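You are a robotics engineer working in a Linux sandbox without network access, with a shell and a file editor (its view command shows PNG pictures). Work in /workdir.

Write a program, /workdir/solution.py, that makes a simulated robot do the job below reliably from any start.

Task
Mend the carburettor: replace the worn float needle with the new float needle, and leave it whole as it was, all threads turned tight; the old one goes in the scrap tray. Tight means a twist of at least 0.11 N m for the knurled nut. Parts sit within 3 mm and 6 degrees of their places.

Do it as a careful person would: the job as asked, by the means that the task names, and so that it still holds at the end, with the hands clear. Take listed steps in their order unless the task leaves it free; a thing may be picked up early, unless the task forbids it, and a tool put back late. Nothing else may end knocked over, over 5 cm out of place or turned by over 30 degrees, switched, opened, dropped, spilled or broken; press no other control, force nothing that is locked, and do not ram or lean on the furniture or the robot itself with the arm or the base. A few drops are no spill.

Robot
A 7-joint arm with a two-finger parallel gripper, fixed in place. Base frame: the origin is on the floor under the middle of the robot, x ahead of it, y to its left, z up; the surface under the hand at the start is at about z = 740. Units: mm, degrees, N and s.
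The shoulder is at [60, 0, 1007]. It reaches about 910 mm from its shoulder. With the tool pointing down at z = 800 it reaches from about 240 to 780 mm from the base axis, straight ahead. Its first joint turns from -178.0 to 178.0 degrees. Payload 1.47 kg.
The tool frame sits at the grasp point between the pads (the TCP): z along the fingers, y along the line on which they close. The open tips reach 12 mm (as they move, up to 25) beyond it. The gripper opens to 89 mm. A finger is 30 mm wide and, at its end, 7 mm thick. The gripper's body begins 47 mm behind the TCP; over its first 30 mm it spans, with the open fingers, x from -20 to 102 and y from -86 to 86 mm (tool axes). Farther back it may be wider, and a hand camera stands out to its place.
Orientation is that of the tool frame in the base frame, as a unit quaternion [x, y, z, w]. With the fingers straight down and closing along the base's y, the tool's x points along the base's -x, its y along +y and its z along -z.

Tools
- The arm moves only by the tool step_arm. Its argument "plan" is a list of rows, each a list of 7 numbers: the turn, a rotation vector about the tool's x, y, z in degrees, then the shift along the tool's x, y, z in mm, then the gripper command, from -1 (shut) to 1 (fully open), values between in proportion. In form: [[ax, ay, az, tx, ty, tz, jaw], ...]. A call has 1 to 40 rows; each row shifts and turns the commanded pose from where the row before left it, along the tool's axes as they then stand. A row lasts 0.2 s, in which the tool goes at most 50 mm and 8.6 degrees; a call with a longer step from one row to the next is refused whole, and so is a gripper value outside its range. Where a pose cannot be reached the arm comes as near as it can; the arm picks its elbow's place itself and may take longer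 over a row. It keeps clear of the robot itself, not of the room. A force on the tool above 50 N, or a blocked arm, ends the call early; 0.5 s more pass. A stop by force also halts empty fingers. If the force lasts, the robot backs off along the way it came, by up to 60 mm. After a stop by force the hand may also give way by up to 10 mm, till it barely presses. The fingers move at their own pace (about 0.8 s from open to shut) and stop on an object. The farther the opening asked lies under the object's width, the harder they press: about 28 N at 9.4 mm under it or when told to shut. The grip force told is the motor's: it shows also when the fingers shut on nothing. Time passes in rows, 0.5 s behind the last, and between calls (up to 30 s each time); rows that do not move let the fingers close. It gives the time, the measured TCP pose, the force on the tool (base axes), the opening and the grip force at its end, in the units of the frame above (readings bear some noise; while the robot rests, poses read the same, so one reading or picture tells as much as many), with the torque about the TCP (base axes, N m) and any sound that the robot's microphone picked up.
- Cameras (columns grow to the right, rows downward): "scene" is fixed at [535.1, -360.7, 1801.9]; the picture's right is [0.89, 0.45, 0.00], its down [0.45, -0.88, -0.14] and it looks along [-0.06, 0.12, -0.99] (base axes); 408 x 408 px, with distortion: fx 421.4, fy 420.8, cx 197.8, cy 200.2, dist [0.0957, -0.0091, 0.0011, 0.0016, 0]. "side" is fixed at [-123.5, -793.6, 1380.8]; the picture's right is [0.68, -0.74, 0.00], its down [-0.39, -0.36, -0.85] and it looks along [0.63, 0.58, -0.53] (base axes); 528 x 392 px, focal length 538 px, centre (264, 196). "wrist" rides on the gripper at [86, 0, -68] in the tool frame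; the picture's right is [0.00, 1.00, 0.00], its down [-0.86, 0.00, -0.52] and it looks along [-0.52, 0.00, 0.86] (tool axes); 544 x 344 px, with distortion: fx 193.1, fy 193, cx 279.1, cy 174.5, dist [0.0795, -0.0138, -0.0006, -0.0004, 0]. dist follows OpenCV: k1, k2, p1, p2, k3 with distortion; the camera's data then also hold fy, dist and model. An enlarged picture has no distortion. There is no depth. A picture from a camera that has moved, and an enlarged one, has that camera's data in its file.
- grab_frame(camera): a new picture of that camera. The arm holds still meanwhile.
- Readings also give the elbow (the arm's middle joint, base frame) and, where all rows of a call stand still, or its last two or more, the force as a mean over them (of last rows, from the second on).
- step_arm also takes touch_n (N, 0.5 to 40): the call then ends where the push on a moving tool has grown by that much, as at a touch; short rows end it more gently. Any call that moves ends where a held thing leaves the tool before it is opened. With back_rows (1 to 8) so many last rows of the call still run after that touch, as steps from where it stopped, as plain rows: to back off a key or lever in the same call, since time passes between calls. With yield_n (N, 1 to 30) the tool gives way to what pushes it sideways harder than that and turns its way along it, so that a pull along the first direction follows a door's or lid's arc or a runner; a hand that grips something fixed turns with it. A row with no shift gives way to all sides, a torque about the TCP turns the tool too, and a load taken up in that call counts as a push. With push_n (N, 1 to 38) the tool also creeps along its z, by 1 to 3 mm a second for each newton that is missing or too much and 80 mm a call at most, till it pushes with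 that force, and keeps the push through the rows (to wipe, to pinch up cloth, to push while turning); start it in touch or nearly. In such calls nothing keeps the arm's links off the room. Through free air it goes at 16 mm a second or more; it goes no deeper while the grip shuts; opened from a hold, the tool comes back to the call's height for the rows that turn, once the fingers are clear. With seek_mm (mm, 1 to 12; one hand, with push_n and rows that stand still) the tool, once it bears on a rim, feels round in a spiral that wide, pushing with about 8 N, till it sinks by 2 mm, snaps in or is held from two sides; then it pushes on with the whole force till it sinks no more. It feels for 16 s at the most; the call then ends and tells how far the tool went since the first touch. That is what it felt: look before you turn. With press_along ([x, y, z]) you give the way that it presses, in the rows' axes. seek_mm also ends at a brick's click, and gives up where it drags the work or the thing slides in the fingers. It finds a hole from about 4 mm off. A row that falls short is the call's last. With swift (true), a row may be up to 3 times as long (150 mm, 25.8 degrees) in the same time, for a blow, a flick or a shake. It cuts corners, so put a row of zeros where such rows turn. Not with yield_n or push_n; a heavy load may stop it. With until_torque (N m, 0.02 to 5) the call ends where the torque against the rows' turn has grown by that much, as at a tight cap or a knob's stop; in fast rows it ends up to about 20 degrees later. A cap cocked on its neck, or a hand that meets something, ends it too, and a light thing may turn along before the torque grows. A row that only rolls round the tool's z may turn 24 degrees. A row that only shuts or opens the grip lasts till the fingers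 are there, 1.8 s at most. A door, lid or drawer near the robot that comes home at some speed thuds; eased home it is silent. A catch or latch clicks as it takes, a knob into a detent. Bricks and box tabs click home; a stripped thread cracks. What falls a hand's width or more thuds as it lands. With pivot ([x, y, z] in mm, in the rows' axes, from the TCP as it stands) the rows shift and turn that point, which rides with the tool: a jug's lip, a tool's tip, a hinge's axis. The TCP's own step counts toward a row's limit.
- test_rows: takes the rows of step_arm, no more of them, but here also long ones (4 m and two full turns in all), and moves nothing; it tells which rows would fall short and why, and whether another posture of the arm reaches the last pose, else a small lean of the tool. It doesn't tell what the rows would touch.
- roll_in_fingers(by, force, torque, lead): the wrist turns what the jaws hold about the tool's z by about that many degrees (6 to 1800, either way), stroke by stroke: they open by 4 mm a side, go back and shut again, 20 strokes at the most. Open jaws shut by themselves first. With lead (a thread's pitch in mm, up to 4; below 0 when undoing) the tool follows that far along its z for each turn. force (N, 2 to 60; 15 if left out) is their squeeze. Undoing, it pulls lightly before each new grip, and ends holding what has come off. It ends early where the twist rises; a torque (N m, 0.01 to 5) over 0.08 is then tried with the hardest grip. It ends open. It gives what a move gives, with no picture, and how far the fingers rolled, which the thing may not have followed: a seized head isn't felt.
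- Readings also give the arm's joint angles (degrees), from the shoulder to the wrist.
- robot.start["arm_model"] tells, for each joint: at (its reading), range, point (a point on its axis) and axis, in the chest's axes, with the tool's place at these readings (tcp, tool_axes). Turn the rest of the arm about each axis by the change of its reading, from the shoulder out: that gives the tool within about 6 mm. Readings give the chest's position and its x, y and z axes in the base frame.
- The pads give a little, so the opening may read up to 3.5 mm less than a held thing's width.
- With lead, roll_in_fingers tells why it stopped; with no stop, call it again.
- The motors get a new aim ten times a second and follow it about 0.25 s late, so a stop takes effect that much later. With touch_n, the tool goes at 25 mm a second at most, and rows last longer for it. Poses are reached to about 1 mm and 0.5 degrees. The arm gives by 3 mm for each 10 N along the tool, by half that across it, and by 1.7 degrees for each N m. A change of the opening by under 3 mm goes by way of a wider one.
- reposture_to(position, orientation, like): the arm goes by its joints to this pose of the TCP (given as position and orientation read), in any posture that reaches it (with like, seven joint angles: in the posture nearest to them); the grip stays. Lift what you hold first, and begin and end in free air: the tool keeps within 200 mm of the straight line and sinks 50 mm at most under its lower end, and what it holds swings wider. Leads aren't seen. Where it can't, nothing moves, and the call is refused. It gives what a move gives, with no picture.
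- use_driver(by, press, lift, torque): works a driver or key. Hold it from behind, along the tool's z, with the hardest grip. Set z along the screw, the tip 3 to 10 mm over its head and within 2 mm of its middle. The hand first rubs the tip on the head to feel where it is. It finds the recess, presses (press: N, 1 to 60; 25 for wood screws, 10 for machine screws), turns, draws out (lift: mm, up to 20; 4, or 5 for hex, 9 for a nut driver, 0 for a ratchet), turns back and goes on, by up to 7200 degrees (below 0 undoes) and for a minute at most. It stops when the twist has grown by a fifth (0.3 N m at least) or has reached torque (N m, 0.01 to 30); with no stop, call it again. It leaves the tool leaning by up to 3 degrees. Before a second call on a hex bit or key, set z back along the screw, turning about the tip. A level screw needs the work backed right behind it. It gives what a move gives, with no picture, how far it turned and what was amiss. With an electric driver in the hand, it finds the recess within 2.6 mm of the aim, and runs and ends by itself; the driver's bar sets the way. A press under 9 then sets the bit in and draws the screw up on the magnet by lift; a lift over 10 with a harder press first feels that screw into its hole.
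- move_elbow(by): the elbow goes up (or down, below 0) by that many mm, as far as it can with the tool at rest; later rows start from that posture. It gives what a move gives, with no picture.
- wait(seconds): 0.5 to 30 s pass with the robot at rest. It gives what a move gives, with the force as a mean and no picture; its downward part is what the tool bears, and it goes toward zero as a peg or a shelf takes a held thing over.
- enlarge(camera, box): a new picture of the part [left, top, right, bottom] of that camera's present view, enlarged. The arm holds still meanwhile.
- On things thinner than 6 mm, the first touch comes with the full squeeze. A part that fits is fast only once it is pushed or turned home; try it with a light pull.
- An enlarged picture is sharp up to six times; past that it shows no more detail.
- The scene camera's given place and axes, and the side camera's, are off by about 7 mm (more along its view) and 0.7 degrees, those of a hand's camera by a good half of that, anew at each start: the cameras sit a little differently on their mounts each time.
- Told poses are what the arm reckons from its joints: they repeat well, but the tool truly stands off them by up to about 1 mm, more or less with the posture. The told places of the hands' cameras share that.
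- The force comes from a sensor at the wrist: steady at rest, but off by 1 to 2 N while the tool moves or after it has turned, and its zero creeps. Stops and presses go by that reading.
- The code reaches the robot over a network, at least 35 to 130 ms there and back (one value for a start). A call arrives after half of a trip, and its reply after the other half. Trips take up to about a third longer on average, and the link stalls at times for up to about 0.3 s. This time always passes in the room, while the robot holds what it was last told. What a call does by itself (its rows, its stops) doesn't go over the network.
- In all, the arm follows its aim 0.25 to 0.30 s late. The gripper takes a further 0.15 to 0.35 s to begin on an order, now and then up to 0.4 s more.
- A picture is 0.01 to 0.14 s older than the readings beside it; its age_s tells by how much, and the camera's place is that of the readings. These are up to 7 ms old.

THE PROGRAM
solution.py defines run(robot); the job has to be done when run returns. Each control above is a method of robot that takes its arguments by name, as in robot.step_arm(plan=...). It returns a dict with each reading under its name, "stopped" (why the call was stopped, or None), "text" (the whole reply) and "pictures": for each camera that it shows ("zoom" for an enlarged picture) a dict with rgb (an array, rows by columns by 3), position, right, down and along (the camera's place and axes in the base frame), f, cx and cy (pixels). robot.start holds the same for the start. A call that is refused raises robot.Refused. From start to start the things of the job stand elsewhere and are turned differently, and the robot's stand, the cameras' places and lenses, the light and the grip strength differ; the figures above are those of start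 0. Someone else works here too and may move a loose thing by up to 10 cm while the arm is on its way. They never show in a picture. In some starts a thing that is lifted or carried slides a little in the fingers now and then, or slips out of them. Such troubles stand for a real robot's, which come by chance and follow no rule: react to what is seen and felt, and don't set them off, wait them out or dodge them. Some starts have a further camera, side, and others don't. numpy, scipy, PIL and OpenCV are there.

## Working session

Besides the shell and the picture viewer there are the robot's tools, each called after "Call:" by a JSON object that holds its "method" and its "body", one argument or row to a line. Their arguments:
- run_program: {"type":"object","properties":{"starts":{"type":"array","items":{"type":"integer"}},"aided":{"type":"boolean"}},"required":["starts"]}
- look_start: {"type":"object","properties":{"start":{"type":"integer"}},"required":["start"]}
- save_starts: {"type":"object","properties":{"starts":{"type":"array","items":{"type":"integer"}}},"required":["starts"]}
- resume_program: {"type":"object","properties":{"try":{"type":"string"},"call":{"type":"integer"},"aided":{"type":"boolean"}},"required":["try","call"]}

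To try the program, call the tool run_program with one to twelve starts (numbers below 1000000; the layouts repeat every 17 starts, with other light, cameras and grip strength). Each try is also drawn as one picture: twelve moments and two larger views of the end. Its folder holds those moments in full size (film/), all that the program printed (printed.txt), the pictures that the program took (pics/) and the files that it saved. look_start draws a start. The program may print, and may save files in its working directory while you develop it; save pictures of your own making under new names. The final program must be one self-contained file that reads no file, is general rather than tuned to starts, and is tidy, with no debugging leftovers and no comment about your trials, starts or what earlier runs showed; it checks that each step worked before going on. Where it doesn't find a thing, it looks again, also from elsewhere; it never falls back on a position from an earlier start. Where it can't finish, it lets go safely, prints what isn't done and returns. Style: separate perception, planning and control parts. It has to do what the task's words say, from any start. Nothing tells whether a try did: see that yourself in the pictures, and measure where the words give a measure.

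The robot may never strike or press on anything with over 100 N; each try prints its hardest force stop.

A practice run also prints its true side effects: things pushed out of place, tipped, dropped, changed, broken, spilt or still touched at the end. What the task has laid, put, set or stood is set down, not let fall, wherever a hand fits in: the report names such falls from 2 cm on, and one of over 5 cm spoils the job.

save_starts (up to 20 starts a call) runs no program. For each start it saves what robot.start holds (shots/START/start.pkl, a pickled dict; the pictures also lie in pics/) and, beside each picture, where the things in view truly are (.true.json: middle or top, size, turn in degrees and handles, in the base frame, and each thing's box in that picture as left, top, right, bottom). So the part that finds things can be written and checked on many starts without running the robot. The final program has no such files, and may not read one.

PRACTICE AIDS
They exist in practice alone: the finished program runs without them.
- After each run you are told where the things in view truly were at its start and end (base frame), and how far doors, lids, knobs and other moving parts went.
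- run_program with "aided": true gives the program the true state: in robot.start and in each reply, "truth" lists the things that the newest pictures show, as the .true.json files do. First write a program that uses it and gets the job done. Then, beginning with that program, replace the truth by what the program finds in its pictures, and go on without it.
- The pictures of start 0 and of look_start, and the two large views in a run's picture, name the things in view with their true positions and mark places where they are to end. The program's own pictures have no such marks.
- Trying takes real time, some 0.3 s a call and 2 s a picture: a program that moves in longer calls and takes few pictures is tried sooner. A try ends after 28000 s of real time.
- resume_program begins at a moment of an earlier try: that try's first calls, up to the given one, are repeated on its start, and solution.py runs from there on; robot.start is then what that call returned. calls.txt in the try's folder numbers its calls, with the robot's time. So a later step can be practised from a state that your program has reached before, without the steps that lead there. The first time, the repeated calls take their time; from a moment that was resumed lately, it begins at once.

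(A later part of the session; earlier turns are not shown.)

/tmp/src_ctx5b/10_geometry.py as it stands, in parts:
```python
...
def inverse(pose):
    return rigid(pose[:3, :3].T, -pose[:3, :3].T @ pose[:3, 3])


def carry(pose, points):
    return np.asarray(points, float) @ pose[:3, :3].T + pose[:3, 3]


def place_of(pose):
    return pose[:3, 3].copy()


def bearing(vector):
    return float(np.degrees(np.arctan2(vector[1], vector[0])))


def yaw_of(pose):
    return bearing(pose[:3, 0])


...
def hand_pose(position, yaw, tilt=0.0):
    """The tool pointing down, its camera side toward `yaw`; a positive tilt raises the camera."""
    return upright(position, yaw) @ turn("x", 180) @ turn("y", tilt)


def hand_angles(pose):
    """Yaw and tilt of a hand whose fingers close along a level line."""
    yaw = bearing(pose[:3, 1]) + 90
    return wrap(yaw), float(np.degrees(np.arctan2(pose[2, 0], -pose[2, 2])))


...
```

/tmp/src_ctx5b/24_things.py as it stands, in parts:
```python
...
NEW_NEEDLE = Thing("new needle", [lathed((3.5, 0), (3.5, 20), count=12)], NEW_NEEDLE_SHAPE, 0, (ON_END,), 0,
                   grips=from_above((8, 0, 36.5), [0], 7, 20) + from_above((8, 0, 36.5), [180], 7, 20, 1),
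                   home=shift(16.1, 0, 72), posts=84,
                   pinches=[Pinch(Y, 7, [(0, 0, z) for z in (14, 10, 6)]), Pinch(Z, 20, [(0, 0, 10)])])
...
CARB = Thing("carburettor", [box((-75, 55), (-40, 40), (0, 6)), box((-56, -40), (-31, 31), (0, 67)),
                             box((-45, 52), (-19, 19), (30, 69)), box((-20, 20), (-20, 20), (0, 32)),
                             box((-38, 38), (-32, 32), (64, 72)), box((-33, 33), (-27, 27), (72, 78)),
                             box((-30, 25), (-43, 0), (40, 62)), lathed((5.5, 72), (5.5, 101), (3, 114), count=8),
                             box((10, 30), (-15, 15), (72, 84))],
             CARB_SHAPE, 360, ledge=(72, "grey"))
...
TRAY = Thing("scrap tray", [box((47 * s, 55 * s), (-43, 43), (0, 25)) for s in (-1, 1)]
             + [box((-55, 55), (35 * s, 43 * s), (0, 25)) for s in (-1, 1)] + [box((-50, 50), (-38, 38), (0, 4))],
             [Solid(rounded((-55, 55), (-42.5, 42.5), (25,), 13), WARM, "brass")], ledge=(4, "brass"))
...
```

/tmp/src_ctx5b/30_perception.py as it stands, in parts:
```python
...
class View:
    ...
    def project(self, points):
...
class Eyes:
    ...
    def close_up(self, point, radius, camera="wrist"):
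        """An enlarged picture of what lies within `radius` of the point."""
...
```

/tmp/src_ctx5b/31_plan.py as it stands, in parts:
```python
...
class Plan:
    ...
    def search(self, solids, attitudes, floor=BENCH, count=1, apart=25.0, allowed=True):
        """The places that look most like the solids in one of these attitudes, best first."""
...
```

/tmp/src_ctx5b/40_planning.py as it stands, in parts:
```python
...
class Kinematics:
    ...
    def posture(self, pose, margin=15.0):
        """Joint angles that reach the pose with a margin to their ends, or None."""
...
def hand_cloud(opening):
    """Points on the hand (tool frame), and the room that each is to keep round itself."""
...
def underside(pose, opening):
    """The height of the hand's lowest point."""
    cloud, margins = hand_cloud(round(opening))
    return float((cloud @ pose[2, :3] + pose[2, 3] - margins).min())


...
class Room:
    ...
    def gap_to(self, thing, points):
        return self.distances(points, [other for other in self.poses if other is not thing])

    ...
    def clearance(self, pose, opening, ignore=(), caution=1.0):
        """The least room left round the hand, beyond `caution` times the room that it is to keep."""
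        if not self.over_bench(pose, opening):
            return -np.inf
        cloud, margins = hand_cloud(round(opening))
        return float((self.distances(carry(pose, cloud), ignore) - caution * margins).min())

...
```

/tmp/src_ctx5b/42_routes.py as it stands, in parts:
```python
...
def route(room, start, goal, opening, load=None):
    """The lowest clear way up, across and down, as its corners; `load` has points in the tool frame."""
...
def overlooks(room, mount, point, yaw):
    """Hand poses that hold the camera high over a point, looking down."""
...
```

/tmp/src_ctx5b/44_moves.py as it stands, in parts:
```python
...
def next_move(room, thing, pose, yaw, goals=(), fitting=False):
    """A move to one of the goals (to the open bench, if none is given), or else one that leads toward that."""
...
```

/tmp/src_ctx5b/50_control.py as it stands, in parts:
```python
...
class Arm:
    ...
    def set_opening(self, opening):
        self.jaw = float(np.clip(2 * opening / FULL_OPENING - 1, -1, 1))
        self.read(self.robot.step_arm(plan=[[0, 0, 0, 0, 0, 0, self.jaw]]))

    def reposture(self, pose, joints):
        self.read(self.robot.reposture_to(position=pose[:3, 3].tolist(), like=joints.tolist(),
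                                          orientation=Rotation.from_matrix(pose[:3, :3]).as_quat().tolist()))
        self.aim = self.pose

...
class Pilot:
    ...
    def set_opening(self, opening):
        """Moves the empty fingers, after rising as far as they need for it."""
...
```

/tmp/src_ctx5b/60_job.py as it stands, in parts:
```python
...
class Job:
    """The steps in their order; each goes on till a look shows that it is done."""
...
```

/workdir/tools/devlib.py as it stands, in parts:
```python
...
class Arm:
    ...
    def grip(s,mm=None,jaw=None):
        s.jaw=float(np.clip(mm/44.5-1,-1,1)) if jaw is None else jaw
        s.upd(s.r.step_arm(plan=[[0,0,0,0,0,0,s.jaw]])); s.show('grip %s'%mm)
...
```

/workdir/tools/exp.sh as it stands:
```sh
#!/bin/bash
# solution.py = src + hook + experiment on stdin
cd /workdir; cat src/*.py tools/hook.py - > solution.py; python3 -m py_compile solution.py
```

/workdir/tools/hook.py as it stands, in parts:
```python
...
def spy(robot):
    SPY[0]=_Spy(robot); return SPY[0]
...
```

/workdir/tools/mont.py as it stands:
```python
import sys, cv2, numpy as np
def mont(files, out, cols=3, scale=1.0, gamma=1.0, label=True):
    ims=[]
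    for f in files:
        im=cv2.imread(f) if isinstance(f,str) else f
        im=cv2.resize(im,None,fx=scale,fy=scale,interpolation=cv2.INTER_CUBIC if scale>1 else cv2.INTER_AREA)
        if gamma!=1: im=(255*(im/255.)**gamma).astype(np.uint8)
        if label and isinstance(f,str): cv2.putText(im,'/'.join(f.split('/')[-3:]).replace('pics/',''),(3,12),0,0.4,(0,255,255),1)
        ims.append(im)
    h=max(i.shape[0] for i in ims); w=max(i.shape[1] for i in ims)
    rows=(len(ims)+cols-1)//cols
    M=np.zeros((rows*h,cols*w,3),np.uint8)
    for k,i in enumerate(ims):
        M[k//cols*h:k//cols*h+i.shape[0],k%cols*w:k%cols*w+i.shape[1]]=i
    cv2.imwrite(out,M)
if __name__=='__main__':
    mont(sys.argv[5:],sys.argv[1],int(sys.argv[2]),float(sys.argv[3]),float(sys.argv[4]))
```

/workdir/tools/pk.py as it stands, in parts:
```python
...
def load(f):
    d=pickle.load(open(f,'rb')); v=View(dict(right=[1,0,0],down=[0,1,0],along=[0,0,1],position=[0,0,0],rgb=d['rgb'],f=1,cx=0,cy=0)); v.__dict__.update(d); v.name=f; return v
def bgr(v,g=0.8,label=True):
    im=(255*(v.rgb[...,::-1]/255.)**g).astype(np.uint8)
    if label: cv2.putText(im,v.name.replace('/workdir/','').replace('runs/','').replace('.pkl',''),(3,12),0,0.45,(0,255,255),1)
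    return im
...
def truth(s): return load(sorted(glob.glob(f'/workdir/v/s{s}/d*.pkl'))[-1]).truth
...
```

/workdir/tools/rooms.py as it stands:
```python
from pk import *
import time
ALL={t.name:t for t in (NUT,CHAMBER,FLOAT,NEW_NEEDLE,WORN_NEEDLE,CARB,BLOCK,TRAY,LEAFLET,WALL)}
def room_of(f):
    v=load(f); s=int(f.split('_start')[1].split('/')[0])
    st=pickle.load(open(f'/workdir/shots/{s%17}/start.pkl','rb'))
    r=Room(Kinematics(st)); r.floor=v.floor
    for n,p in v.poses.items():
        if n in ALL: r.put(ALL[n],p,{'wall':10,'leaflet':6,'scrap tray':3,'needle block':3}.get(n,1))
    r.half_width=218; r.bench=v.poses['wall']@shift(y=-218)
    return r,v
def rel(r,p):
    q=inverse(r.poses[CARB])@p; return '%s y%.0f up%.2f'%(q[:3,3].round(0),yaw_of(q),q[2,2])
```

```bash
cd /workdir && tail -14 runs/026_start117/said.txt | cut -c1-150; tail -12 runs/026_start117/log.txt | cut -c1-200; ls runs/026_start117/*.pkl | tail -3; cat > /tmp/t5.py <<'E'
import sys; sys.path.insert(0,'/workdir/tools')
from rooms import *
f=sorted(glob.glob('/workdir/runs/026_start117/*.pkl'))[-1]; r,v=room_of(f); mount=inverse(v.hand)@v.pose
print({t.name:rel(r,p) for t,p in r.poses.items()}); print(rel(r,v.hand),hand_angles(v.hand),v.opening)
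for pt in [place_of(r.poses[TRAY]),*carry(r.poses[CARB],[(0,-20,0),(200,-40,0)])]:
    for g in overlooks(r,mount,pt,yaw_of(r.poses[CARB])+90):
        print(rel(r,g),np.round(hand_angles(g)),route(r,v.hand,g,v.opening) is not None, r.kinematics.posture(g))
print(r.clearance(v.hand,v.opening),r.kinematics.posture(v.hand,3),r.kinematics.posture(v.hand,0))
E
python3 /tmp/t5.py
```

```text
[140 t255] pose_in_hand chamber 0.47 shift [0.3 0.  0.7] rot -0.4 err [ 0.  -0.5 -1.6] d028
[142 t260] lower chamber [-45.  135.    0.5] y-30 up1.00 yaw -30 tilt 0 short -0.4
[150 t270] recognise chamber 0.65 [-43.8 135.2   0.2] y150 up1.00 err [-0.1 -0.4  0.2] true tilt 0 next 0.52/-1 d029
[155 t280] confirm float 0.54 [ 0.1 -0.5 71.7] y1 up1.00 err [-0.7  0.3 -0.7] d031
[160 t290] take float yaw 0 tilt 0 op 44.8
[163 t295] pose_in_hand float 0.63 shift [-0.6  0.   0.7] rot -0.3 err [-0.5 -0.3 -1. ] d033
[165 t300] lower float [-165.   150.     0.5] y0 up1.00 yaw 0 tilt 0 short -0.2
[171 t313] recognise float 0.65 [-165.5  150.6    0.5] y0 up1.00 err [-0.4 -0.6  0. ] true tilt 0 next 0.51/-1 d034
[171 t313] try_travel NO WAY
[171 t313] try_travel NO WAY
[171 t313] try_travel NO WAY
[171 t313] try_travel NO WAY
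[171 t313] try_travel NO WAY
[172 t323] END cpu 41 j3max 40 j7max 144
168 t305 step_arm follow<go<try_travel<g n8 {} p[556.9   2.2 851.2] a[-90.2   0.2] F[ 0.2 -0.2  0. ] T[0.03, 0.03, -0.01] op56.8 g0 j[ 7.  92.4] 
   # aim error [ 0.4  0.2 -0. ] [0.  0.2 0.1]
170 t313 step_arm follow<go<try_travel<g n8 {} p[556.5 -15.9 903. ] a[-90.2   0.2] F[ 0.1 -0.1  0. ] T[0.01, 0.01, 0.0] op56.8 g0 j[ 6.1 89.4] 
   # aim error [0.  0.9 0.1] [0.  0.2 0. ]
   # recognise float 0.65 [-165.5  150.6    0.5] y0 up1.00 err [-0.4 -0.6  0. ] true tilt 0 next 0.51/-1 d034
   # try_travel NO WAY
   # try_travel NO WAY
   # try_travel NO WAY
   # try_travel NO WAY
   # try_travel NO WAY
172 t323 step_arm follow<go<stand_clear<run n3 {} p[ 556.   -16.7 1000.1] a[-90.2   0.2] F[ 0.2  0.  -0.6] T[0.01, 0.03, 0.0] op56.8 g0 j[ 5.8 88.7] 
   # END cpu 41 j3max 40 j7max 144
runs/026_start117/d033_check_hold_float.pkl
runs/026_start117/d034_inspect_float.pkl
runs/026_start117/d035_inspect_float.pkl
{'wall': '[ -0. 236.   0.] y-0 up1.00', 'leaflet': '[314. 141.   0.] y177 up1.00', 'carburettor': '[0. 0. 0.] y0 up1.00', 'worn needle': '[16.  0. 72.] y0 up1.00', 'scrap tray': '[196. -28.   0.] y180 up1.00', 'needle block': '[-171.   50.    0.] y-180 up1.00', 'new needle': '[  30. -104.    0.] y91 up1.00', 'nut': '[  89. -105.    0.] y93 up1.00', 'chamber': '[-44. 135.   0.] y-30 up1.00', 'float': '[-165.  150.    0.] y0 up1.00'}
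[-169.  151.  163.] y-0 up-1.00 (-90.1620809807041, 0.16208098070414326) 56.8
[195. -66. 339.] y90 up-0.86 [-0. 31.] False [-65.89 -13.25   0.   119.7   31.65  63.54 -77.67]
[ 195. -105.  335.] y90 up-0.79 [-0. 38.] False [-74.11 -16.76   0.   125.12  40.46  65.81 -89.26]
[195. -13. 348.] y90 up-0.94 [-0. 20.] False [-55.88  -5.     0.   107.21  17.87  67.21 -61.21]
[234. -30. 339.] y-180 up-0.86 [90. 31.] False [ -61.4    43.      0.     36.94   17.92  126.44 -143.97]
[181. -30. 348.] y180 up-0.94 [90. 20.] False [ -55.51   16.02    0.     75.84   11.54  104.54 -144.13]
[158. -27. 339.] y0 up-0.86 [-90.  31.] False [-37.35 -17.51   0.   124.88 -29.51  56.39  65.82]
[120. -27. 335.] y0 up-0.79 [-90.  38.] False [-29.97 -23.56   0.   132.37 -39.58  57.01  78.15]
[212. -27. 348.] y0 up-0.94 [-90.  20.] False [-45.73  -6.34   0.   109.35 -15.55  63.23  49.73]
[198.  10. 339.] y-90 up-0.86 [180.  31.] False [-37.39  34.21   0.    52.19 -20.61 117.57 137.01]
[198. -44. 348.] y-90 up-0.94 [180.  20.] False [-44.46  14.19   0.    78.83 -14.11 101.24 134.64]
[ -1. -58. 339.] y90 up-0.86 [-0. 31.] False [-45.28 -47.14   0.   146.31  24.86  60.3  -53.7 ]
[ -1. -96. 335.] y90 up-0.79 [-0. 38.] False [-57.28 -56.34   0.   152.95  34.81  65.01 -67.06]
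[ -1.  -5. 348.] y90 up-0.94 [-0. 20.] False [-34.39 -31.88   0.   132.14  12.43  63.52 -38.28]
[ 38. -21. 339.] y-180 up-0.86 [90. 31.] False [ -48.11    0.57    0.     99.04   20.77  103.55 -137.27]
[ 76. -21. 335.] y-180 up-0.79 [90. 38.] False [ -53.23   11.06    0.     88.32   23.3   110.95 -140.66]
[-15. -21. 348.] y180 up-0.94 [90. 20.] False [ -38.46  -12.72    0.    110.37   15.61   94.88 -128.74]
[-38. -19. 339.] y0 up-0.86 [-90.  31.] False [ -5.03 -29.82   0.   131.9  -31.74  77.13  92.09]
[-76. -19. 335.] y0 up-0.79 [-90.  38.] False [  6.62 -29.16   0.   133.23 -38.01  83.01 103.93]
[ 15. -19. 348.] y0 up-0.94 [-90.  20.] False [-20.72 -25.82   0.   125.57 -19.47  73.86  73.8 ]
[  1. -35. 348.] y-90 up-0.94 [180.  20.] False [-25.05  -7.42   0.   103.89  -8.48 101.67 154.67]
[199. -78. 339.] y90 up-0.86 [-0. 31.] False [-67.69 -13.45   0.   119.72  31.81  64.6  -79.2 ]
[ 199. -116.  335.] y90 up-0.79 [-0. 38.] False [-76.08 -16.59   0.   124.79  40.41  67.16 -90.68]
[199. -25. 348.] y90 up-0.94 [-0. 20.] False [-57.39  -5.62   0.   107.78  18.13  67.72 -62.72]
[238. -41. 339.] y-180 up-0.86 [90. 31.] False [ -62.44   41.65    0.     39.16   17.19  125.93 -145.5 ]
[185. -41. 348.] y180 up-0.94 [90. 20.] False [ -56.73   15.23    0.     76.87   11.18  104.55 -145.41]
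[162. -39. 339.] y0 up-0.86 [-90.  31.] False [-38.9  -18.93   0.   126.28 -29.1   55.68  64.26]
[124. -39. 335.] y0 up-0.79 [-90.  38.] False [-31.55 -25.31   0.   133.94 -39.26  56.19  76.65]
[215. -39. 348.] y0 up-0.94 [-90.  20.] False [-47.16  -7.41   0.   110.56 -15.21  62.73  48.27]
[201.  -2. 339.] y-90 up-0.86 [180.  31.] False [-38.4   31.74   0.    56.18 -20.77 115.8  136.55]
[201. -55. 348.] y-90 up-0.94 [180.  20.] False [-45.64  12.89   0.    80.64 -14.37 100.46 133.61]
3.7359316444239994 [ -1.77   9.     0.   116.98  -0.22  53.99  88.5 ] [ -1.77   9.     0.   116.98  -0.22  53.99  88.5 ]
```

```bash
cd /workdir && grep -E "needle|chamber" runs/026_start114/said.txt | grep -v loose| cut -c1-150; echo; sed -n '7,22p' runs/026_start116/said.txt | cut -c1-150;  grep -A3 -E "^4[89] " runs/026_start116/log.txt | cut -c1-200; R=runs/026_start114; python3 tools/pk.py v/a.png 4 0.8 $(ls $R/*inspect_newneedle* | tail -2) $(ls runs/026_start116/*inspect_newneedle* | tail -2)
```

```text
[20 t17] spot new needle 0.60 [-72.5 -43.7   0. ] y135 up1.00
[34 t58] recognise new needle 0.52 [-73.1 -44.   -0.7] y134 up1.00 err [-0.7  0.4  0.1] true tilt 0 next 0.18/1 d017
[119 t226] confirm chamber 0.57 [ 0.8  1.3 72. ] y-0 up1.00 err [-0.  -0.3  1.3] d024
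[124 t237] take chamber yaw -180 tilt 0 op 58.0
[132 t250] recognise chamber 0.59 [-107.6  -21.5   34.5] y-32 up-1.00 err [-0.5  0.9 -0.3] true tilt 176 next 0.56/1 d026
[162 t310] confirm worn needle 0.80 [15.8  0.3 72.3] y0 up1.00 err [-0.2  0.2  1. ] d036
[168 t322] take worn needle yaw 0 tilt 0 op 7.1
[171 t330] lower worn needle [200.1 -31.    3.3] y-31 up1.00 yaw -31 tilt 0 short 0.9
[182 t351] recognise worn needle 0.66 [200.3 -30.9   3.2] y138 up1.00 err [-0.6  0.6 -0. ] true tilt 0 next 0.35/0 d041
[186 t361] recognise new needle 0.59 [-71.9 -44.8   2.9] y-30 up0.00 err [-0.8  0.4 -0.4] true tilt 90 next 0.43/0 d043

[40 t74] take new needle yaw 174 tilt -0 op 6.8
[41 t80] step_arm STOPPED: stopped in row 25: the held thing left the tool; the commanded pose is now the measured one
[41 t80] RAISE in try_travel Mishap('the arm stopped: stopped in row 25: the held thing left the tool; the commanded pose is now the measured one')
[43 t82] recover done
[47 t89] recognise new needle 0.58 [-115.1  -30.9    4.1] y76 up0.00 err [ 1.  -0.1 -0.3] true tilt 90 next 0.42/0 d019
[50 t100] RAISE in take Mishap('the fingers met something on their way to the new needle')
[52 t102] recover done
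[56 t110] recognise new needle 0.60 [-115.2  -30.8    4.1] y76 up0.00 err [ 1.   0.1 -0.3] true tilt 90 next 0.41/0 d021
[59 t120] RAISE in take Mishap('the fingers met something on their way to the new needle')
[61 t123] recover done
[65 t130] recognise new needle 0.60 [-115.4  -30.9    4.1] y75 up0.00 err [ 0.8 -0.  -0.2] true tilt 90 next 0.40/0 d023
[68 t141] RAISE in take Mishap('the fingers met something on their way to the new needle')
[70 t143] recover done
[74 t150] recognise new needle 0.61 [-115.2  -30.9    4.1] y75 up0.00 err [ 1.  -0.  -0.2] true tilt 90 next 0.41/0 d025
[77 t161] RAISE in take Mishap('the fingers met something on their way to the new needle')
[79 t163] recover done
48 t93 step_arm set_opening<set_opening<reach_for<take n1 {} p[347.7 347.1 837.5] a[91.5 -0.2] F[-0.2  0.4  0. ] T[-0.04, -0.03, 0.0] op12.8 g0 j[ 26.9 -36.7] 
49 t97 step_arm follow<go<try_travel<g n19 {} p[331.1 365.8 794.6] a[30.6 -0.2] F[-0.3  0.8 -0.1] T[-0.1, -0.05, 0.01] op12.8 g0 j[22.2 29.6] 
   # aim error [ 0.4 -0.7 -0.3] [ 0.1 -0.2 -0. ]
50 t100 step_arm follow<feel<land<reach_for n9 {'touch_n': 3.0} p[330.9 366.  768.8] a[30.6 -0.2] F[-0.2  0.   0.4] T[0.01, -0.03, 0.0] op12.8 g0 j[20.6 31.8] stopped in row 9: TOUCH
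   # RAISE in take Mishap('the fingers met something on their way to the new needle')
```

View /workdir/v/a.png

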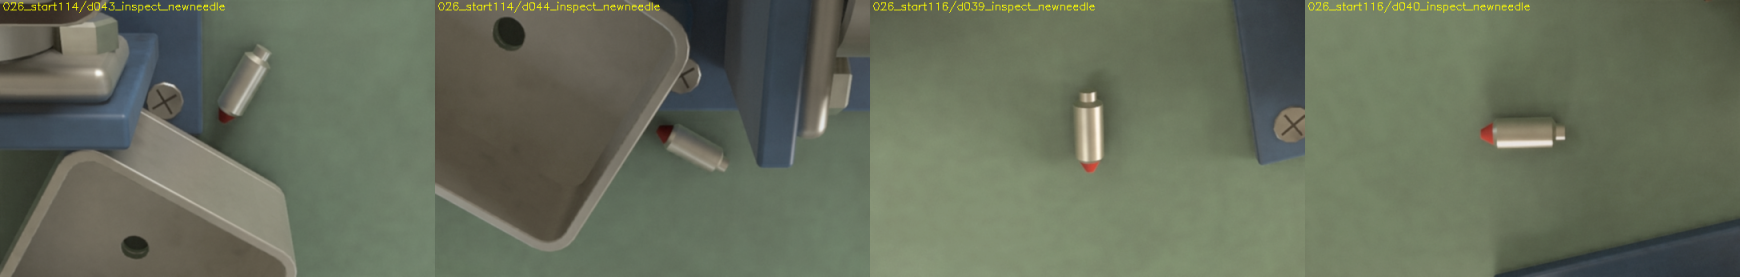

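```bash
cd /workdir && grep -E "^(2[2-4]|3[6-9]|40|58|59|67|68) " runs/026_start116/log.txt | cut -c1-200; grep -E "floor|measure" runs/026_start116/said.txt; cat > /tmp/t5.py <<'E'
import sys; sys.path.insert(0,'/workdir/tools')
from rooms import *
f=sorted(glob.glob('/workdir/runs/026_start116/*.pkl'))[-1]; r,v=room_of(f)
print({t.name:rel(r,p) for t,p in r.poses.items()})
p=r.poses[NEW_NEEDLE]; m=next_move(r,NEW_NEEDLE,p,90); h=m.source@m.grip.frame; print(h[:3,3],hand_angles(h),m.grip.gap,underside(h,m.grip.gap),r.floor)
cloud,mg=hand_cloud(13); P=carry(h,cloud)
for t in r.poses:
    d=r.gap_to(t,P); i=d.argmin(); print(t.name,d[i].round(1),cloud[i],carry(inverse(r.poses[CARB]),P[i]))
E
python3 /tmp/t5.py
```

```text
22 t32 step_arm follow<go<try_travel<g n20 {} p[279.7 267.4 771.7] a[44.5 -0. ] F[0.  0.8 0. ] T[-0.11, -0.01, 0.01] op20.0 g0 j[10.3  5.9] 
23 t34 step_arm follow<feel<feel_floor<g n12 {'touch_n': 2.0} p[279.6 267.9 765.4] a[44.5 -0. ] F[-0.3 -0.1  1. ] T[0.0, -0.03, 0.0] op20.0 g0 j[10.3  6.4] stopped in row 8: TOUCH
24 t35 step_arm follow<go<feel_floor<g n1 {} p[279.7 266.8 791.5] a[44.5  0.1] F[ 0.   0.  -0.2] T[0.01, 0.01, 0.0] op20.0 g0 j[10.6  4.7] 
36 t66 step_arm follow<go<try_travel<g n27 {} p[342.7 376.  795.4] a[128.8   0.1] F[ 0.  -0.6 -0.2] T[0.08, 0.01, 0.0] op19.1 g0 j[ 24.5 -67.3] 
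37 t69 step_arm follow<feel<land<reach_for n10 {'touch_n': 3.0} p[343.2 376.  768.3] a[128.8   0.1] F[0.  0.1 0.1] T[-0.01, 0.01, 0.0] op19.1 g0 j[ 22.8 -65.2] 
38 t71 step_arm follow<feel<land<reach_for n8 {'touch_n': 2.0} p[343.6 376.1 765.5] a[128.8   0.1] F[-0.2 -0.3  0.1] T[0.02, -0.02, 0.0] op19.1 g0 j[ 22.6 -64.9] stopped in row 6: TOUCH
39 t73 step_arm set_opening<squeeze<take<g n1 {} p[342.5 376.1 765.2] a[128.8   0.1] F[-0.1 -0.1 -0.2] T[0.01, -0.01, 0.0] op6.8 g28 j[ 22.7 -64.9] 
40 t74 step_arm follow<go<lift<take n3 {} p[343.2 375.5 795.9] a[128.8   0.1] F[ 0.   0.1 -0.2] T[-0.01, 0.0, -0.01] op6.8 g28 j[ 24.8 -67.3] 
58 t117 step_arm follow<go<try_travel<g n22 {} p[330.5 366.2 795. ] a[30.9 -0.1] F[ 0.3 -0.1  0.2] T[0.02, 0.04, 0.0] op12.8 g0 j[20.1 28.6] 
59 t120 step_arm follow<feel<land<reach_for n10 {'touch_n': 3.0} p[330.9 366.1 769. ] a[30.9 -0.1] F[-0.2  0.2  0.6] T[-0.05, -0.04, 0.0] op12.8 g0 j[18.7 30.6] stopped in row 10: TOUCH
67 t138 step_arm follow<go<try_travel<g n23 {} p[330.6 365.9 794.1] a[29.8  0. ] F[0.  0.3 0. ] T[-0.04, 0.0, 0.0] op12.8 g0 j[18.2 29.4] 
68 t141 step_arm follow<feel<land<reach_for n9 {'touch_n': 3.0} p[331.  365.8 769. ] a[29.8 -0. ] F[-0.2  0.   0.7] T[-0.02, -0.01, 0.0] op12.8 g0 j[16.9 31.2] stopped in row 9: TOUCH
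[24 t35] feel_floor 740.41
[30 t48] measure_carburettor 0.58 err [ 0.4 -0.   0.1] z739.6
[41 t80] step_arm STOPPED: stopped in row 25: the held thing left the tool; the commanded pose is now the measured one
[41 t80] RAISE in try_travel Mishap('the arm stopped: stopped in row 25: the held thing left the tool; the commanded pose is now the measured one')
{'wall': '[ -0. 240.   0.] y0 up1.00', 'leaflet': '[339. 139.   0.] y-180 up1.00', 'carburettor': '[0. 0. 0.] y-0 up1.00', 'worn needle': '[16.  0. 72.] y-0 up1.00', 'float': '[ 0.  0. 72.] y-0 up1.00', 'chamber': '[ 0.  0. 72.] y-0 up1.00', 'nut': '[  0.   0. 107.] y-0 up1.00', 'scrap tray': '[198. -27.   0.] y179 up1.00', 'needle block': '[-170.   52.    0.] y-180 up1.00', 'new needle': '[-115.  -31.    4.] y75 up0.00'}
[330.73 366.61 764.92] (30.00194132590667, 1.4124500153760508e-30) 13 739.9738477727946 740.4090916605298
wall 136.5 [ 105.  -17. -105.] [-100.07   93.43  130.27]
leaflet 176.2 [  30.   52. -140.] [-52.55   3.28 165.27]
carburettor 3.8 [ 15.    47.5  -40.04] [-60.74 -10.07  65.31]
worn needle 62.8 [  30.     52.   -127.86] [-52.55   3.28 153.13]
float 26.9 [ 30.    52.   -91.43] [-52.55   3.28 116.7 ]
chamber 16.6 [ 30.    52.   -91.43] [-52.55   3.28 116.7 ]
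nut 40.0 [  30.     52.   -127.86] [-52.55   3.28 153.13]
scrap tray 193.0 [  30.   52. -140.] [-52.55   3.28 165.27]
needle block 14.5 [ 16.   -13.5   22.24] [-119.45    6.5     3.02]
new needle 1.9 [ 2.   -6.5  20.94] [-116.27   -8.82    4.32]
```

```bash
cd /workdir && tools/exp.sh <<'E'

def run(robot):
    robot=spy(robot); job=Job(robot); JOB[0]=job; arm=job.arm
    cam=np.array(robot.start['pictures']['side']['position']); p=np.array([270.,-400,1080])
    for k,(dyaw,tilt) in enumerate(((0,25),(90,0))):
        h=hand_pose(p,bearing(cam-p)+180+dyaw,tilt)
        arm.reposture(h,job.room.kinematics.posture(h))
        for o in ((4,13,34,60,86) if k==0 else (13,)):
            arm.set_opening(o); v=job.eyes.close_up(carry(arm.pose,(0,0,-50)),110,'side'); v.hand=arm.pose; v.opening=arm.opening
            _pk.dump(dict(v.__dict__),open('h%d_%02d.pkl'%(k,o),'wb'))
E
```

```text
(no output)
```

Call:
{"method": "run_program", "body": {
  "starts": [0],
  "aided": true
}}

```text
start 0: the program crashed; ended at 14 s after 11 calls; force stops 0; side effects: none; picture: runs/027_start0/film.png
truly, at the start (base frame, mm): new float needle middle [550.0, 105.0, 750.0], turned -127.0 degrees; float chamber middle [455.0, -135.0, 829.0], turned -90.0 degrees; knurled nut middle [455.0, -135.0, 854.0], turned -90.0 degrees; carb scrap top [550.0, -158.0, 744.0], turned -91.0 degrees; scrap tray middle [550.0, -158.0, 752.0], turned -91.0 degrees; needle block middle [505.0, 35.0, 750.0], turned -90.0 degrees; carburettor leaflet middle [585.0, -465.0, 873.0], turned -93.0 degrees
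truly, at the end (base frame, mm): new float needle middle [550.0, 105.0, 750.0], turned -127.0 degrees; float chamber middle [455.0, -135.0, 829.0], turned -90.0 degrees; knurled nut middle [455.0, -135.0, 854.0], turned -90.0 degrees; carb scrap top [550.0, -158.0, 744.0], turned -91.0 degrees; carburettor leaflet middle [585.0, -465.0, 873.0], turned -93.0 degrees
Traceback (most recent call last):
  File "solution.py", line 1891, in run
    arm.reposture(h,job.room.kinematics.posture(h))
    ~~~~~~~~~~~~~^^^^^^^^^^^^^^^^^^^^^^^^^^^^^^^^^^
  File "solution.py", line 1208, in reposture
    self.read(self.robot.reposture_to(position=pose[:3, 3].tolist(), like=joints.tolist(),
                                                                          ^^^^^^^^^^^^^
AttributeError: 'NoneType' object has no attribute 'tolist'
```

```bash
cd /workdir && cat > /tmp/t6.py <<'E'
import sys; sys.path.insert(0,'/workdir/tools')
from pk import *
ims=[]
for f in sorted(glob.glob('/workdir/runs/027_start0/h0_*.pkl')):
    v=load(f); k=2; im=cv2.resize(bgr(v,0.55,False),None,fx=k,fy=k,interpolation=cv2.INTER_CUBIC)
    # rectify onto the tool's y-z plane (x=0), 3 px per mm
    y,z=np.meshgrid(np.arange(-100,100,1/2.),np.arange(-130,40,1/2.)); P=v.project(carry(v.hand,np.dstack([0*y,y,z]))).astype(np.float32)
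    im=cv2.remap(bgr(v,0.55,False),P[...,0],P[...,1],cv2.INTER_CUBIC)
    for t in range(-100,100,20): cv2.line(im,(2*(t+100),0),(2*(t+100),400),(0,255,0) if t==0 else (255,200,0),1); cv2.putText(im,str(t),(2*(t+100)+1,10),0,.33,(0,0,255))
    for t in range(-120,40,20): cv2.line(im,(0,2*(t+130)),(400,2*(t+130)),(0,255,0) if t==0 else (255,200,0),1); cv2.putText(im,str(t),(0,2*(t+130)-2),0,.33,(0,0,255))
    ims.append(im); print(v.opening,carry(inverse(v.hand),place_of(v.pose)))
cv2.imwrite('/workdir/v/a.png',cv2.resize(np.vstack([np.hstack(ims[:2]),np.hstack([ims[2],ims[4]])]),None,fx=1.6,fy=1.6))
E
python3 /tmp/t6.py
```

```text
3.2 [-375.64   -0.43 -508.82]
13.1 [-375.6    -0.43 -508.91]
34.5 [-375.66   -0.5  -508.94]
60.5 [-375.64   -0.43 -508.82]
86.5 [-375.64   -0.43 -508.82]
```

View /workdir/v/a.png

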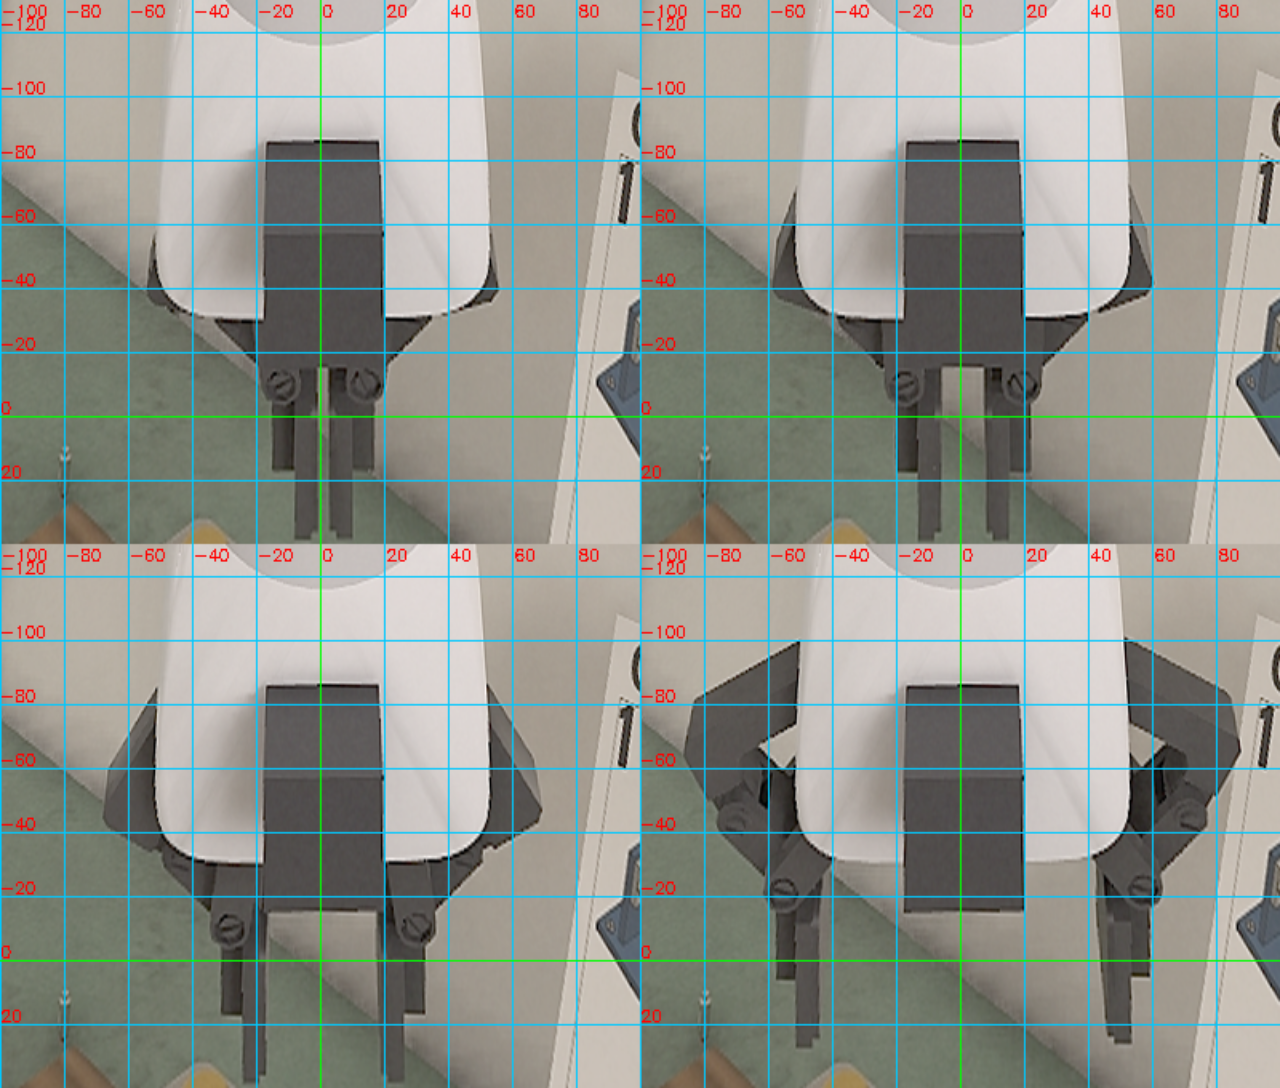

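```bash
cd /workdir && tools/exp.sh <<'E'

def run(robot):
    robot=spy(robot); job=Job(robot); JOB[0]=job; arm=job.arm
    cam=np.array(robot.start['pictures']['side']['position']); p=np.array([290.,-380,1170])
    for k,(dyaw,tilt) in enumerate(((0,-20),(-90,0),(90,0))):
        h=hand_pose(p,bearing(cam-p)+180+dyaw,tilt); j=job.room.kinematics.posture(h,3)
        if j is None: print('none',k); continue
        arm.reposture(h,j)
        for o in ((4,13,34,60,86) if k==0 else (13,)):
            arm.set_opening(o); v=job.eyes.close_up(carry(arm.pose,(0,0,-50)),110,'side'); v.hand=arm.pose; v.opening=arm.opening
            _pk.dump(dict(v.__dict__),open('h%d_%02d.pkl'%(k,o),'wb'))
E
```

```text
(no output)
```

Call:
{"method": "run_program", "body": {
  "starts": [0],
  "aided": true
}}

```text
start 0: the program ran to its end; ended at 23 s after 17 calls; force stops 0; side effects: none; picture: runs/028_start0/film.png
truly, at the start (base frame, mm): new float needle middle [550.0, 105.0, 750.0], turned -127.0 degrees; float chamber middle [455.0, -135.0, 829.0], turned -90.0 degrees; knurled nut middle [455.0, -135.0, 854.0], turned -90.0 degrees; carb scrap top [550.0, -158.0, 744.0], turned -91.0 degrees; scrap tray middle [550.0, -158.0, 752.0], turned -91.0 degrees; needle block middle [505.0, 35.0, 750.0], turned -90.0 degrees; carburettor leaflet middle [585.0, -465.0, 873.0], turned -93.0 degrees
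truly, at the end (base frame, mm): new float needle middle [550.0, 105.0, 750.0], turned -127.0 degrees; float chamber middle [455.0, -135.0, 829.0], turned -90.0 degrees; knurled nut middle [455.0, -135.0, 854.0], turned -90.0 degrees; carb scrap top [550.0, -158.0, 744.0], turned -91.0 degrees
```

```bash
cd /workdir && cat > /tmp/t6.py <<'E'
import sys; sys.path.insert(0,'/workdir/tools')
from pk import *
ims=[]
for f in sorted(glob.glob('/workdir/runs/028_start0/h*.pkl')):
    v=load(f); side='h0' not in f
    if '_60' in f: continue
    y,z=np.meshgrid(np.arange(-100,100,.4)+side*20,np.arange(-140,40,.4))
    P=v.project(carry(v.hand,np.dstack([y,0*y,z] if side else [0*y,y,z]))).astype(np.float32)
    im=cv2.remap(bgr(v,0.55,False),P[...,0],P[...,1],cv2.INTER_CUBIC); o=100-side*20
    for t in range(-o,200-o,20): cv2.line(im,(int(2.5*(t+o)),0),(int(2.5*(t+o)),500),(0,255,0) if t==0 else (255,200,0),1); cv2.putText(im,str(t),(int(2.5*(t+o))+1,10),0,.36,(0,0,255))
    for t in range(-120,40,20): cv2.line(im,(0,int(2.5*(t+140))),(500,int(2.5*(t+140))),(0,255,0) if t==0 else (255,200,0),1); cv2.putText(im,str(t),(0,int(2.5*(t+140))-2),0,.36,(0,0,255))
    for p in hand_cloud(round(v.opening))[0]: cv2.circle(im,(int(2.5*(p[0 if side else 1]+o)),int(2.5*(p[2]+140))),1,(0,255,255),-1)
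    ims.append(im); print(f[-9:],v.opening,carry(inverse(v.hand),place_of(v.pose)))
while len(ims)<6: ims.append(0*ims[0])
cv2.imwrite('/workdir/v/a.png',np.vstack([np.hstack(ims[:3]),np.hstack(ims[3:6])]))
E
python3 /tmp/t6.py
```

```text
h0_04.pkl 3.2 [-621.57    1.69    0.45]
h0_13.pkl 13.1 [-621.57    1.69    0.45]
h0_34.pkl 34.5 [-621.57    1.69    0.45]
h0_86.pkl 86.5 [-621.57    1.69    0.45]
h1_13.pkl 13.1 [   0.36  584.42 -210.4 ]
h2_13.pkl 13.1 [   0.26 -585.34 -208.44]
```

View /workdir/v/a.png

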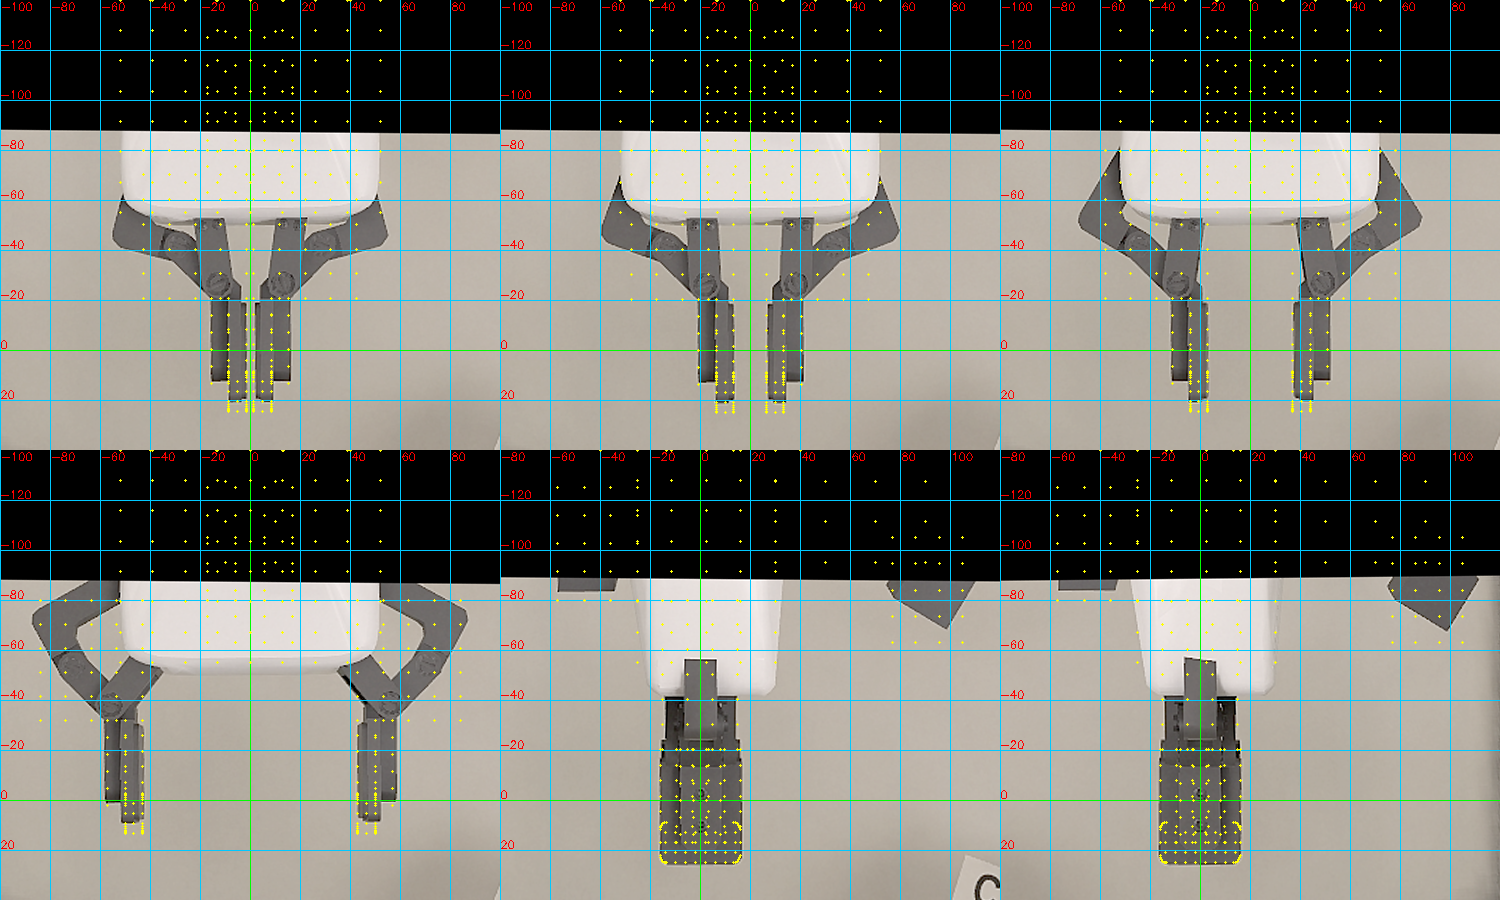

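```bash
cd /workdir && sed -n 100,117p src/10_geometry.py; F='s/^\[([0-9]+) t[0-9]+\]/\1/; s/recognise/rec/; s/ +/ /g; s/true tilt/tt/'; echo 111; grep -E "chamber|float" runs/026_start111/said.txt | sed -E "$F" | cut -c1-125 | tail -22; echo 112;  grep -E "chamber" runs/026_start112/said.txt | sed -E "$F" | cut -c1-125 | tail -14; echo 110;  grep -E "chamber|float|new n" runs/026_start110/said.txt | sed -E "$F" | cut -c1-125 | tail -13
```

```text
def skin(corners, spacing):
    """Points spread over the faces of the box round these corners."""
    low, high = corners.min(0), corners.max(0)
    axes = [np.linspace(a, b, max(2, int(np.ceil((b - a) / spacing)) + 1)) for a, b in zip(low, high)]
    grid = np.stack(np.meshgrid(*axes), -1).reshape(-1, 3)
    return grid[(np.isclose(grid, low) | np.isclose(grid, high)).any(1)]


def pebble(x, y, z, radius):
    """Corners of a box with all its edges rounded."""
    rings = []
    for angle in np.radians([0, 30, 60, 90]):
        inset, rise = radius * (1 - np.cos(angle)), radius * (1 - np.sin(angle))
        rings.append(rounded((x[0] + inset, x[1] - inset), (y[0] + inset, y[1] - inset),
                             (z[0] + rise, z[1] - rise), radius - inset, 4))
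    return np.vstack(rings)


111
220 rec float 0.61 [-165. 149.9 -0.3] y1 up1.00 err [-1.1 -1.5 0.1] tt 0 next 0.37/-1 d049
225 take float yaw -179 tilt 0 op 44.9
227 pose_in_hand float 0.33 shift [-1.3 0. 1.6] rot 2.8 err [-0.2 -0.7 -0.9] d051
230 lower float [ 0. 0. 72.] y-0 up1.00 yaw -180 tilt 0 short 0.7
236 confirm float 0.49 [ 0.2 -0.1 71.6] y1 up1.00 err [-1.5 -0.4 -0. ] d052
240 rec chamber 0.64 [-45.1 135.7 -0.3] y150 up1.00 err [-0.7 -1.5 0.6] tt 0 next 0.51/-1 d054
245 take chamber yaw -30 tilt 0 op 58.1
247 pose_in_hand chamber 0.47 shift [-0.2 -0. 2.3] rot -3.4 err [-1.1 0.7 -2.3] d056
250 lower chamber [ 0. 0. 72.] y-0 up1.00 yaw 0 tilt 3 short 3.8
253 lower chamber [ 1.3 0. 72.1] y-0 up1.00 yaw 0 tilt 3 short 4.6
256 lower chamber [-1.3 -0. 71.9] y-0 up1.00 yaw 0 tilt 3 short 8.6
259 lower chamber [ 0. -1.3 72. ] y-0 up1.00 yaw 0 tilt 3 short 5.2
262 lower chamber [-0. 1.3 72. ] y-0 up1.00 yaw 0 tilt 3 short 8.8
265 lower chamber [ 2.6 0. 72.2] y-0 up1.00 yaw 0 tilt 3 short 8.7
268 lower chamber [-2.6 -0. 71.8] y-0 up1.00 yaw 0 tilt 3 short 10.3
272 pose_in_hand chamber 0.48 shift [-0.1 0. 0.1] rot -0.1 err [-0.7 0.1 -2.3] d057
274 lower chamber [-45. 135. -0.2] y-30 up1.00 yaw -30 tilt 3 short -0.1
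280 rec chamber 0.65 [-46.8 135.3 -0.1] y151 up1.00 err [-1.1 -0.8 0.8] tt 0 next 0.52/-1 d058
285 take chamber yaw 151 tilt 0 op 58.1
287 pose_in_hand chamber 0.49 shift [-0.1 -0. 1.7] rot -0.7 err [-0.3 -1. -1.1] d060
290 lower chamber [ 0. 0. 72.] y-0 up1.00 yaw -180 tilt 0 short 0.6
296 confirm chamber 0.55 [ 0. 0.6 71.8] y-0 up1.00 err [-0.1 -0.1 0.7] d061
112
272 confirm chamber 0.60 [-0.1 -0.4 72.3] y-0 up1.00 err [-0. -0.2 0.6] d059
277 take chamber yaw 0 tilt 0 op 58.0
279 pose_in_hand chamber 0.53 shift [-1.3 0. 2.3] rot -3.2 err [-1.1 0.2 -2. ] d061
282 lower chamber [-45. 135. 0.5] y0 up1.00 yaw 0 tilt 3 short -1.1
289 rec chamber 0.64 [-43.5 135.4 0.3] y0 up1.00 err [-0.4 0.6 0.6] tt 0 next 0.52/-1 d062
342 rec chamber 0.64 [-43.6 135.3 0.2] y0 up1.00 err [-0.4 0.4 0.5] tt 0 next 0.52/-1 d074
346 RAISE in take Mishap('the fingers have not closed on the chamber')
353 rec chamber 0.52 [ 41.6 128.4 0.5] y91 up1.00 err [-6.3 6.6 0.7] tt 0 next 0.42/0 d076
358 RAISE in take Mishap('the fingers have not closed on the chamber')
365 rec chamber 0.66 [ 48.5 128.3 0.3] y1 up1.00 err [-0.3 0.5 0.6] tt 0 next 0.53/-1 d078
371 take chamber yaw -179 tilt 0 op 58.0
373 pose_in_hand chamber 0.50 shift [-0.9 0. 2. ] rot -0.2 err [ 0.6 0.4 -1.1] d080
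376 lower chamber [ 0. 0. 72.] y0 up1.00 yaw -180 tilt 0 short 1.6
382 confirm chamber 0.58 [ 0.2 -0.5 71.9] y0 up1.00 err [ 0.3 -0.2 0.1] d081
110
216 take new needle yaw -166 tilt 0 op 6.8
222 lower new needle [16.1 0. 72. ] y-0 up1.00 yaw 0 tilt 0 short 0.1
229 confirm new needle 0.66 [16. -0. 71.9] y-0 up1.00 err [ 0.3 -0.2 0.4] d046
235 rec float 0.62 [-285.8 -102.7 -0.2] y45 up1.00 err [0.2 0.4 0.3] tt 0 next 0.39/-1 d048
242 take float yaw -135 tilt 0 op 44.9
244 pose_in_hand float 0.52 shift [-1. 0. 11.] rot -2.1 err [ 0.4 -0.6 -0.9] d050
248 lower float [ 0. 0. 72.] y-0 up1.00 yaw -180 tilt 0 short 0.0
254 confirm float 0.51 [-0.7 -0.2 71.7] y1 up1.00 err [-0.1 0. 0.2] d051
258 rec chamber 0.63 [-165.2 -73.6 -0.3] y45 up1.00 err [ 0.1 -0.2 0.7] tt 0 next 0.50/-1 d053
263 take chamber yaw -135 tilt 0 op 58.0
265 pose_in_hand chamber 0.54 shift [-0.7 0. 6.2] rot -0.2 err [ 0.4 -0.1 -0. ] d055
269 lower chamber [ 0. 0. 72.] y-0 up1.00 yaw -180 tilt 0 short -0.8
275 confirm chamber 0.58 [-0.6 0.3 71.5] y0 up1.00 err [-0.2 0.7 0.5] d056
```

```bash
cd /workdir && cat > tools/t28.py <<'E'
from rooms import *
import re
TN={'chamber':'float chamber','float':'twin float'}
rows={}
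for run in sorted(glob.glob('/workdir/runs/02[2346]_*')):
    for l in open(run+'/said.txt'):
        m=re.search(r'pose_in_hand (chamber|float) ([\d.]+) shift \[(.*?)\] rot (\S+) .*(d\d+)$',l)
        if m:
            v=load(glob.glob(run+'/'+m.group(5)+'*')[0]); tr=v.truth[TN[m.group(1)]]
            if abs(hand_angles(v.hand)[1])<1 and tr['at']==v.call: rows.setdefault(m.group(1),[]).append((float(m.group(4)),tr['tilt'],float(m.group(3).split()[2]),float(m.group(2)),run[-3:].strip('rt')+m.group(5)))
for k,a in rows.items(): print(k,len(a),'(rot,true tilt,dz,support)',[x for x in a if abs(x[0])>2 or x[1]>1 or x[2]>3.5])
E
python3 tools/t28.py; python3 tools/pk.py v/a.png 3 0.9 runs/026_start111/d056* runs/026_start111/d060* runs/026_start112/d061*
```

```text
chamber 64 (rot,true tilt,dz,support) [(0.5, 1, 6.4, 0.53, '12d026'), (-0.7, 0, 7.6, 0.54, '14d060'), (-2.3, 0, 1.8, 0.54, '16d025'), (0.6, 0, 4.3, 0.51, '2d064'), (-0.3, 0, 6.0, 0.51, '3d067'), (-0.2, 0, 6.2, 0.54, '110d055'), (-3.4, 0, 2.3, 0.47, '111d056'), (-3.2, 0, 2.3, 0.53, '112d061')]
float 56 (rot,true tilt,dz,support) [(2.7, 2, -0.8, 0.61, '1d059'), (-1.5, 2, 1.7, 0.53, '4d035'), (-1.9, 2, 1.1, 0.64, '6d031'), (-1.9, 2, 0.9, 0.65, '11d031'), (-1.8, 2, 0.1, 0.65, '7d031'), (-2.6, 3, 0.6, 0.64, '8d031'), (-2.1, 2, 11.0, 0.52, '110d050'), (2.8, 0, 1.6, 0.33, '111d051'), (0.9, 1, 5.0, 0.64, '113d031')]
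```

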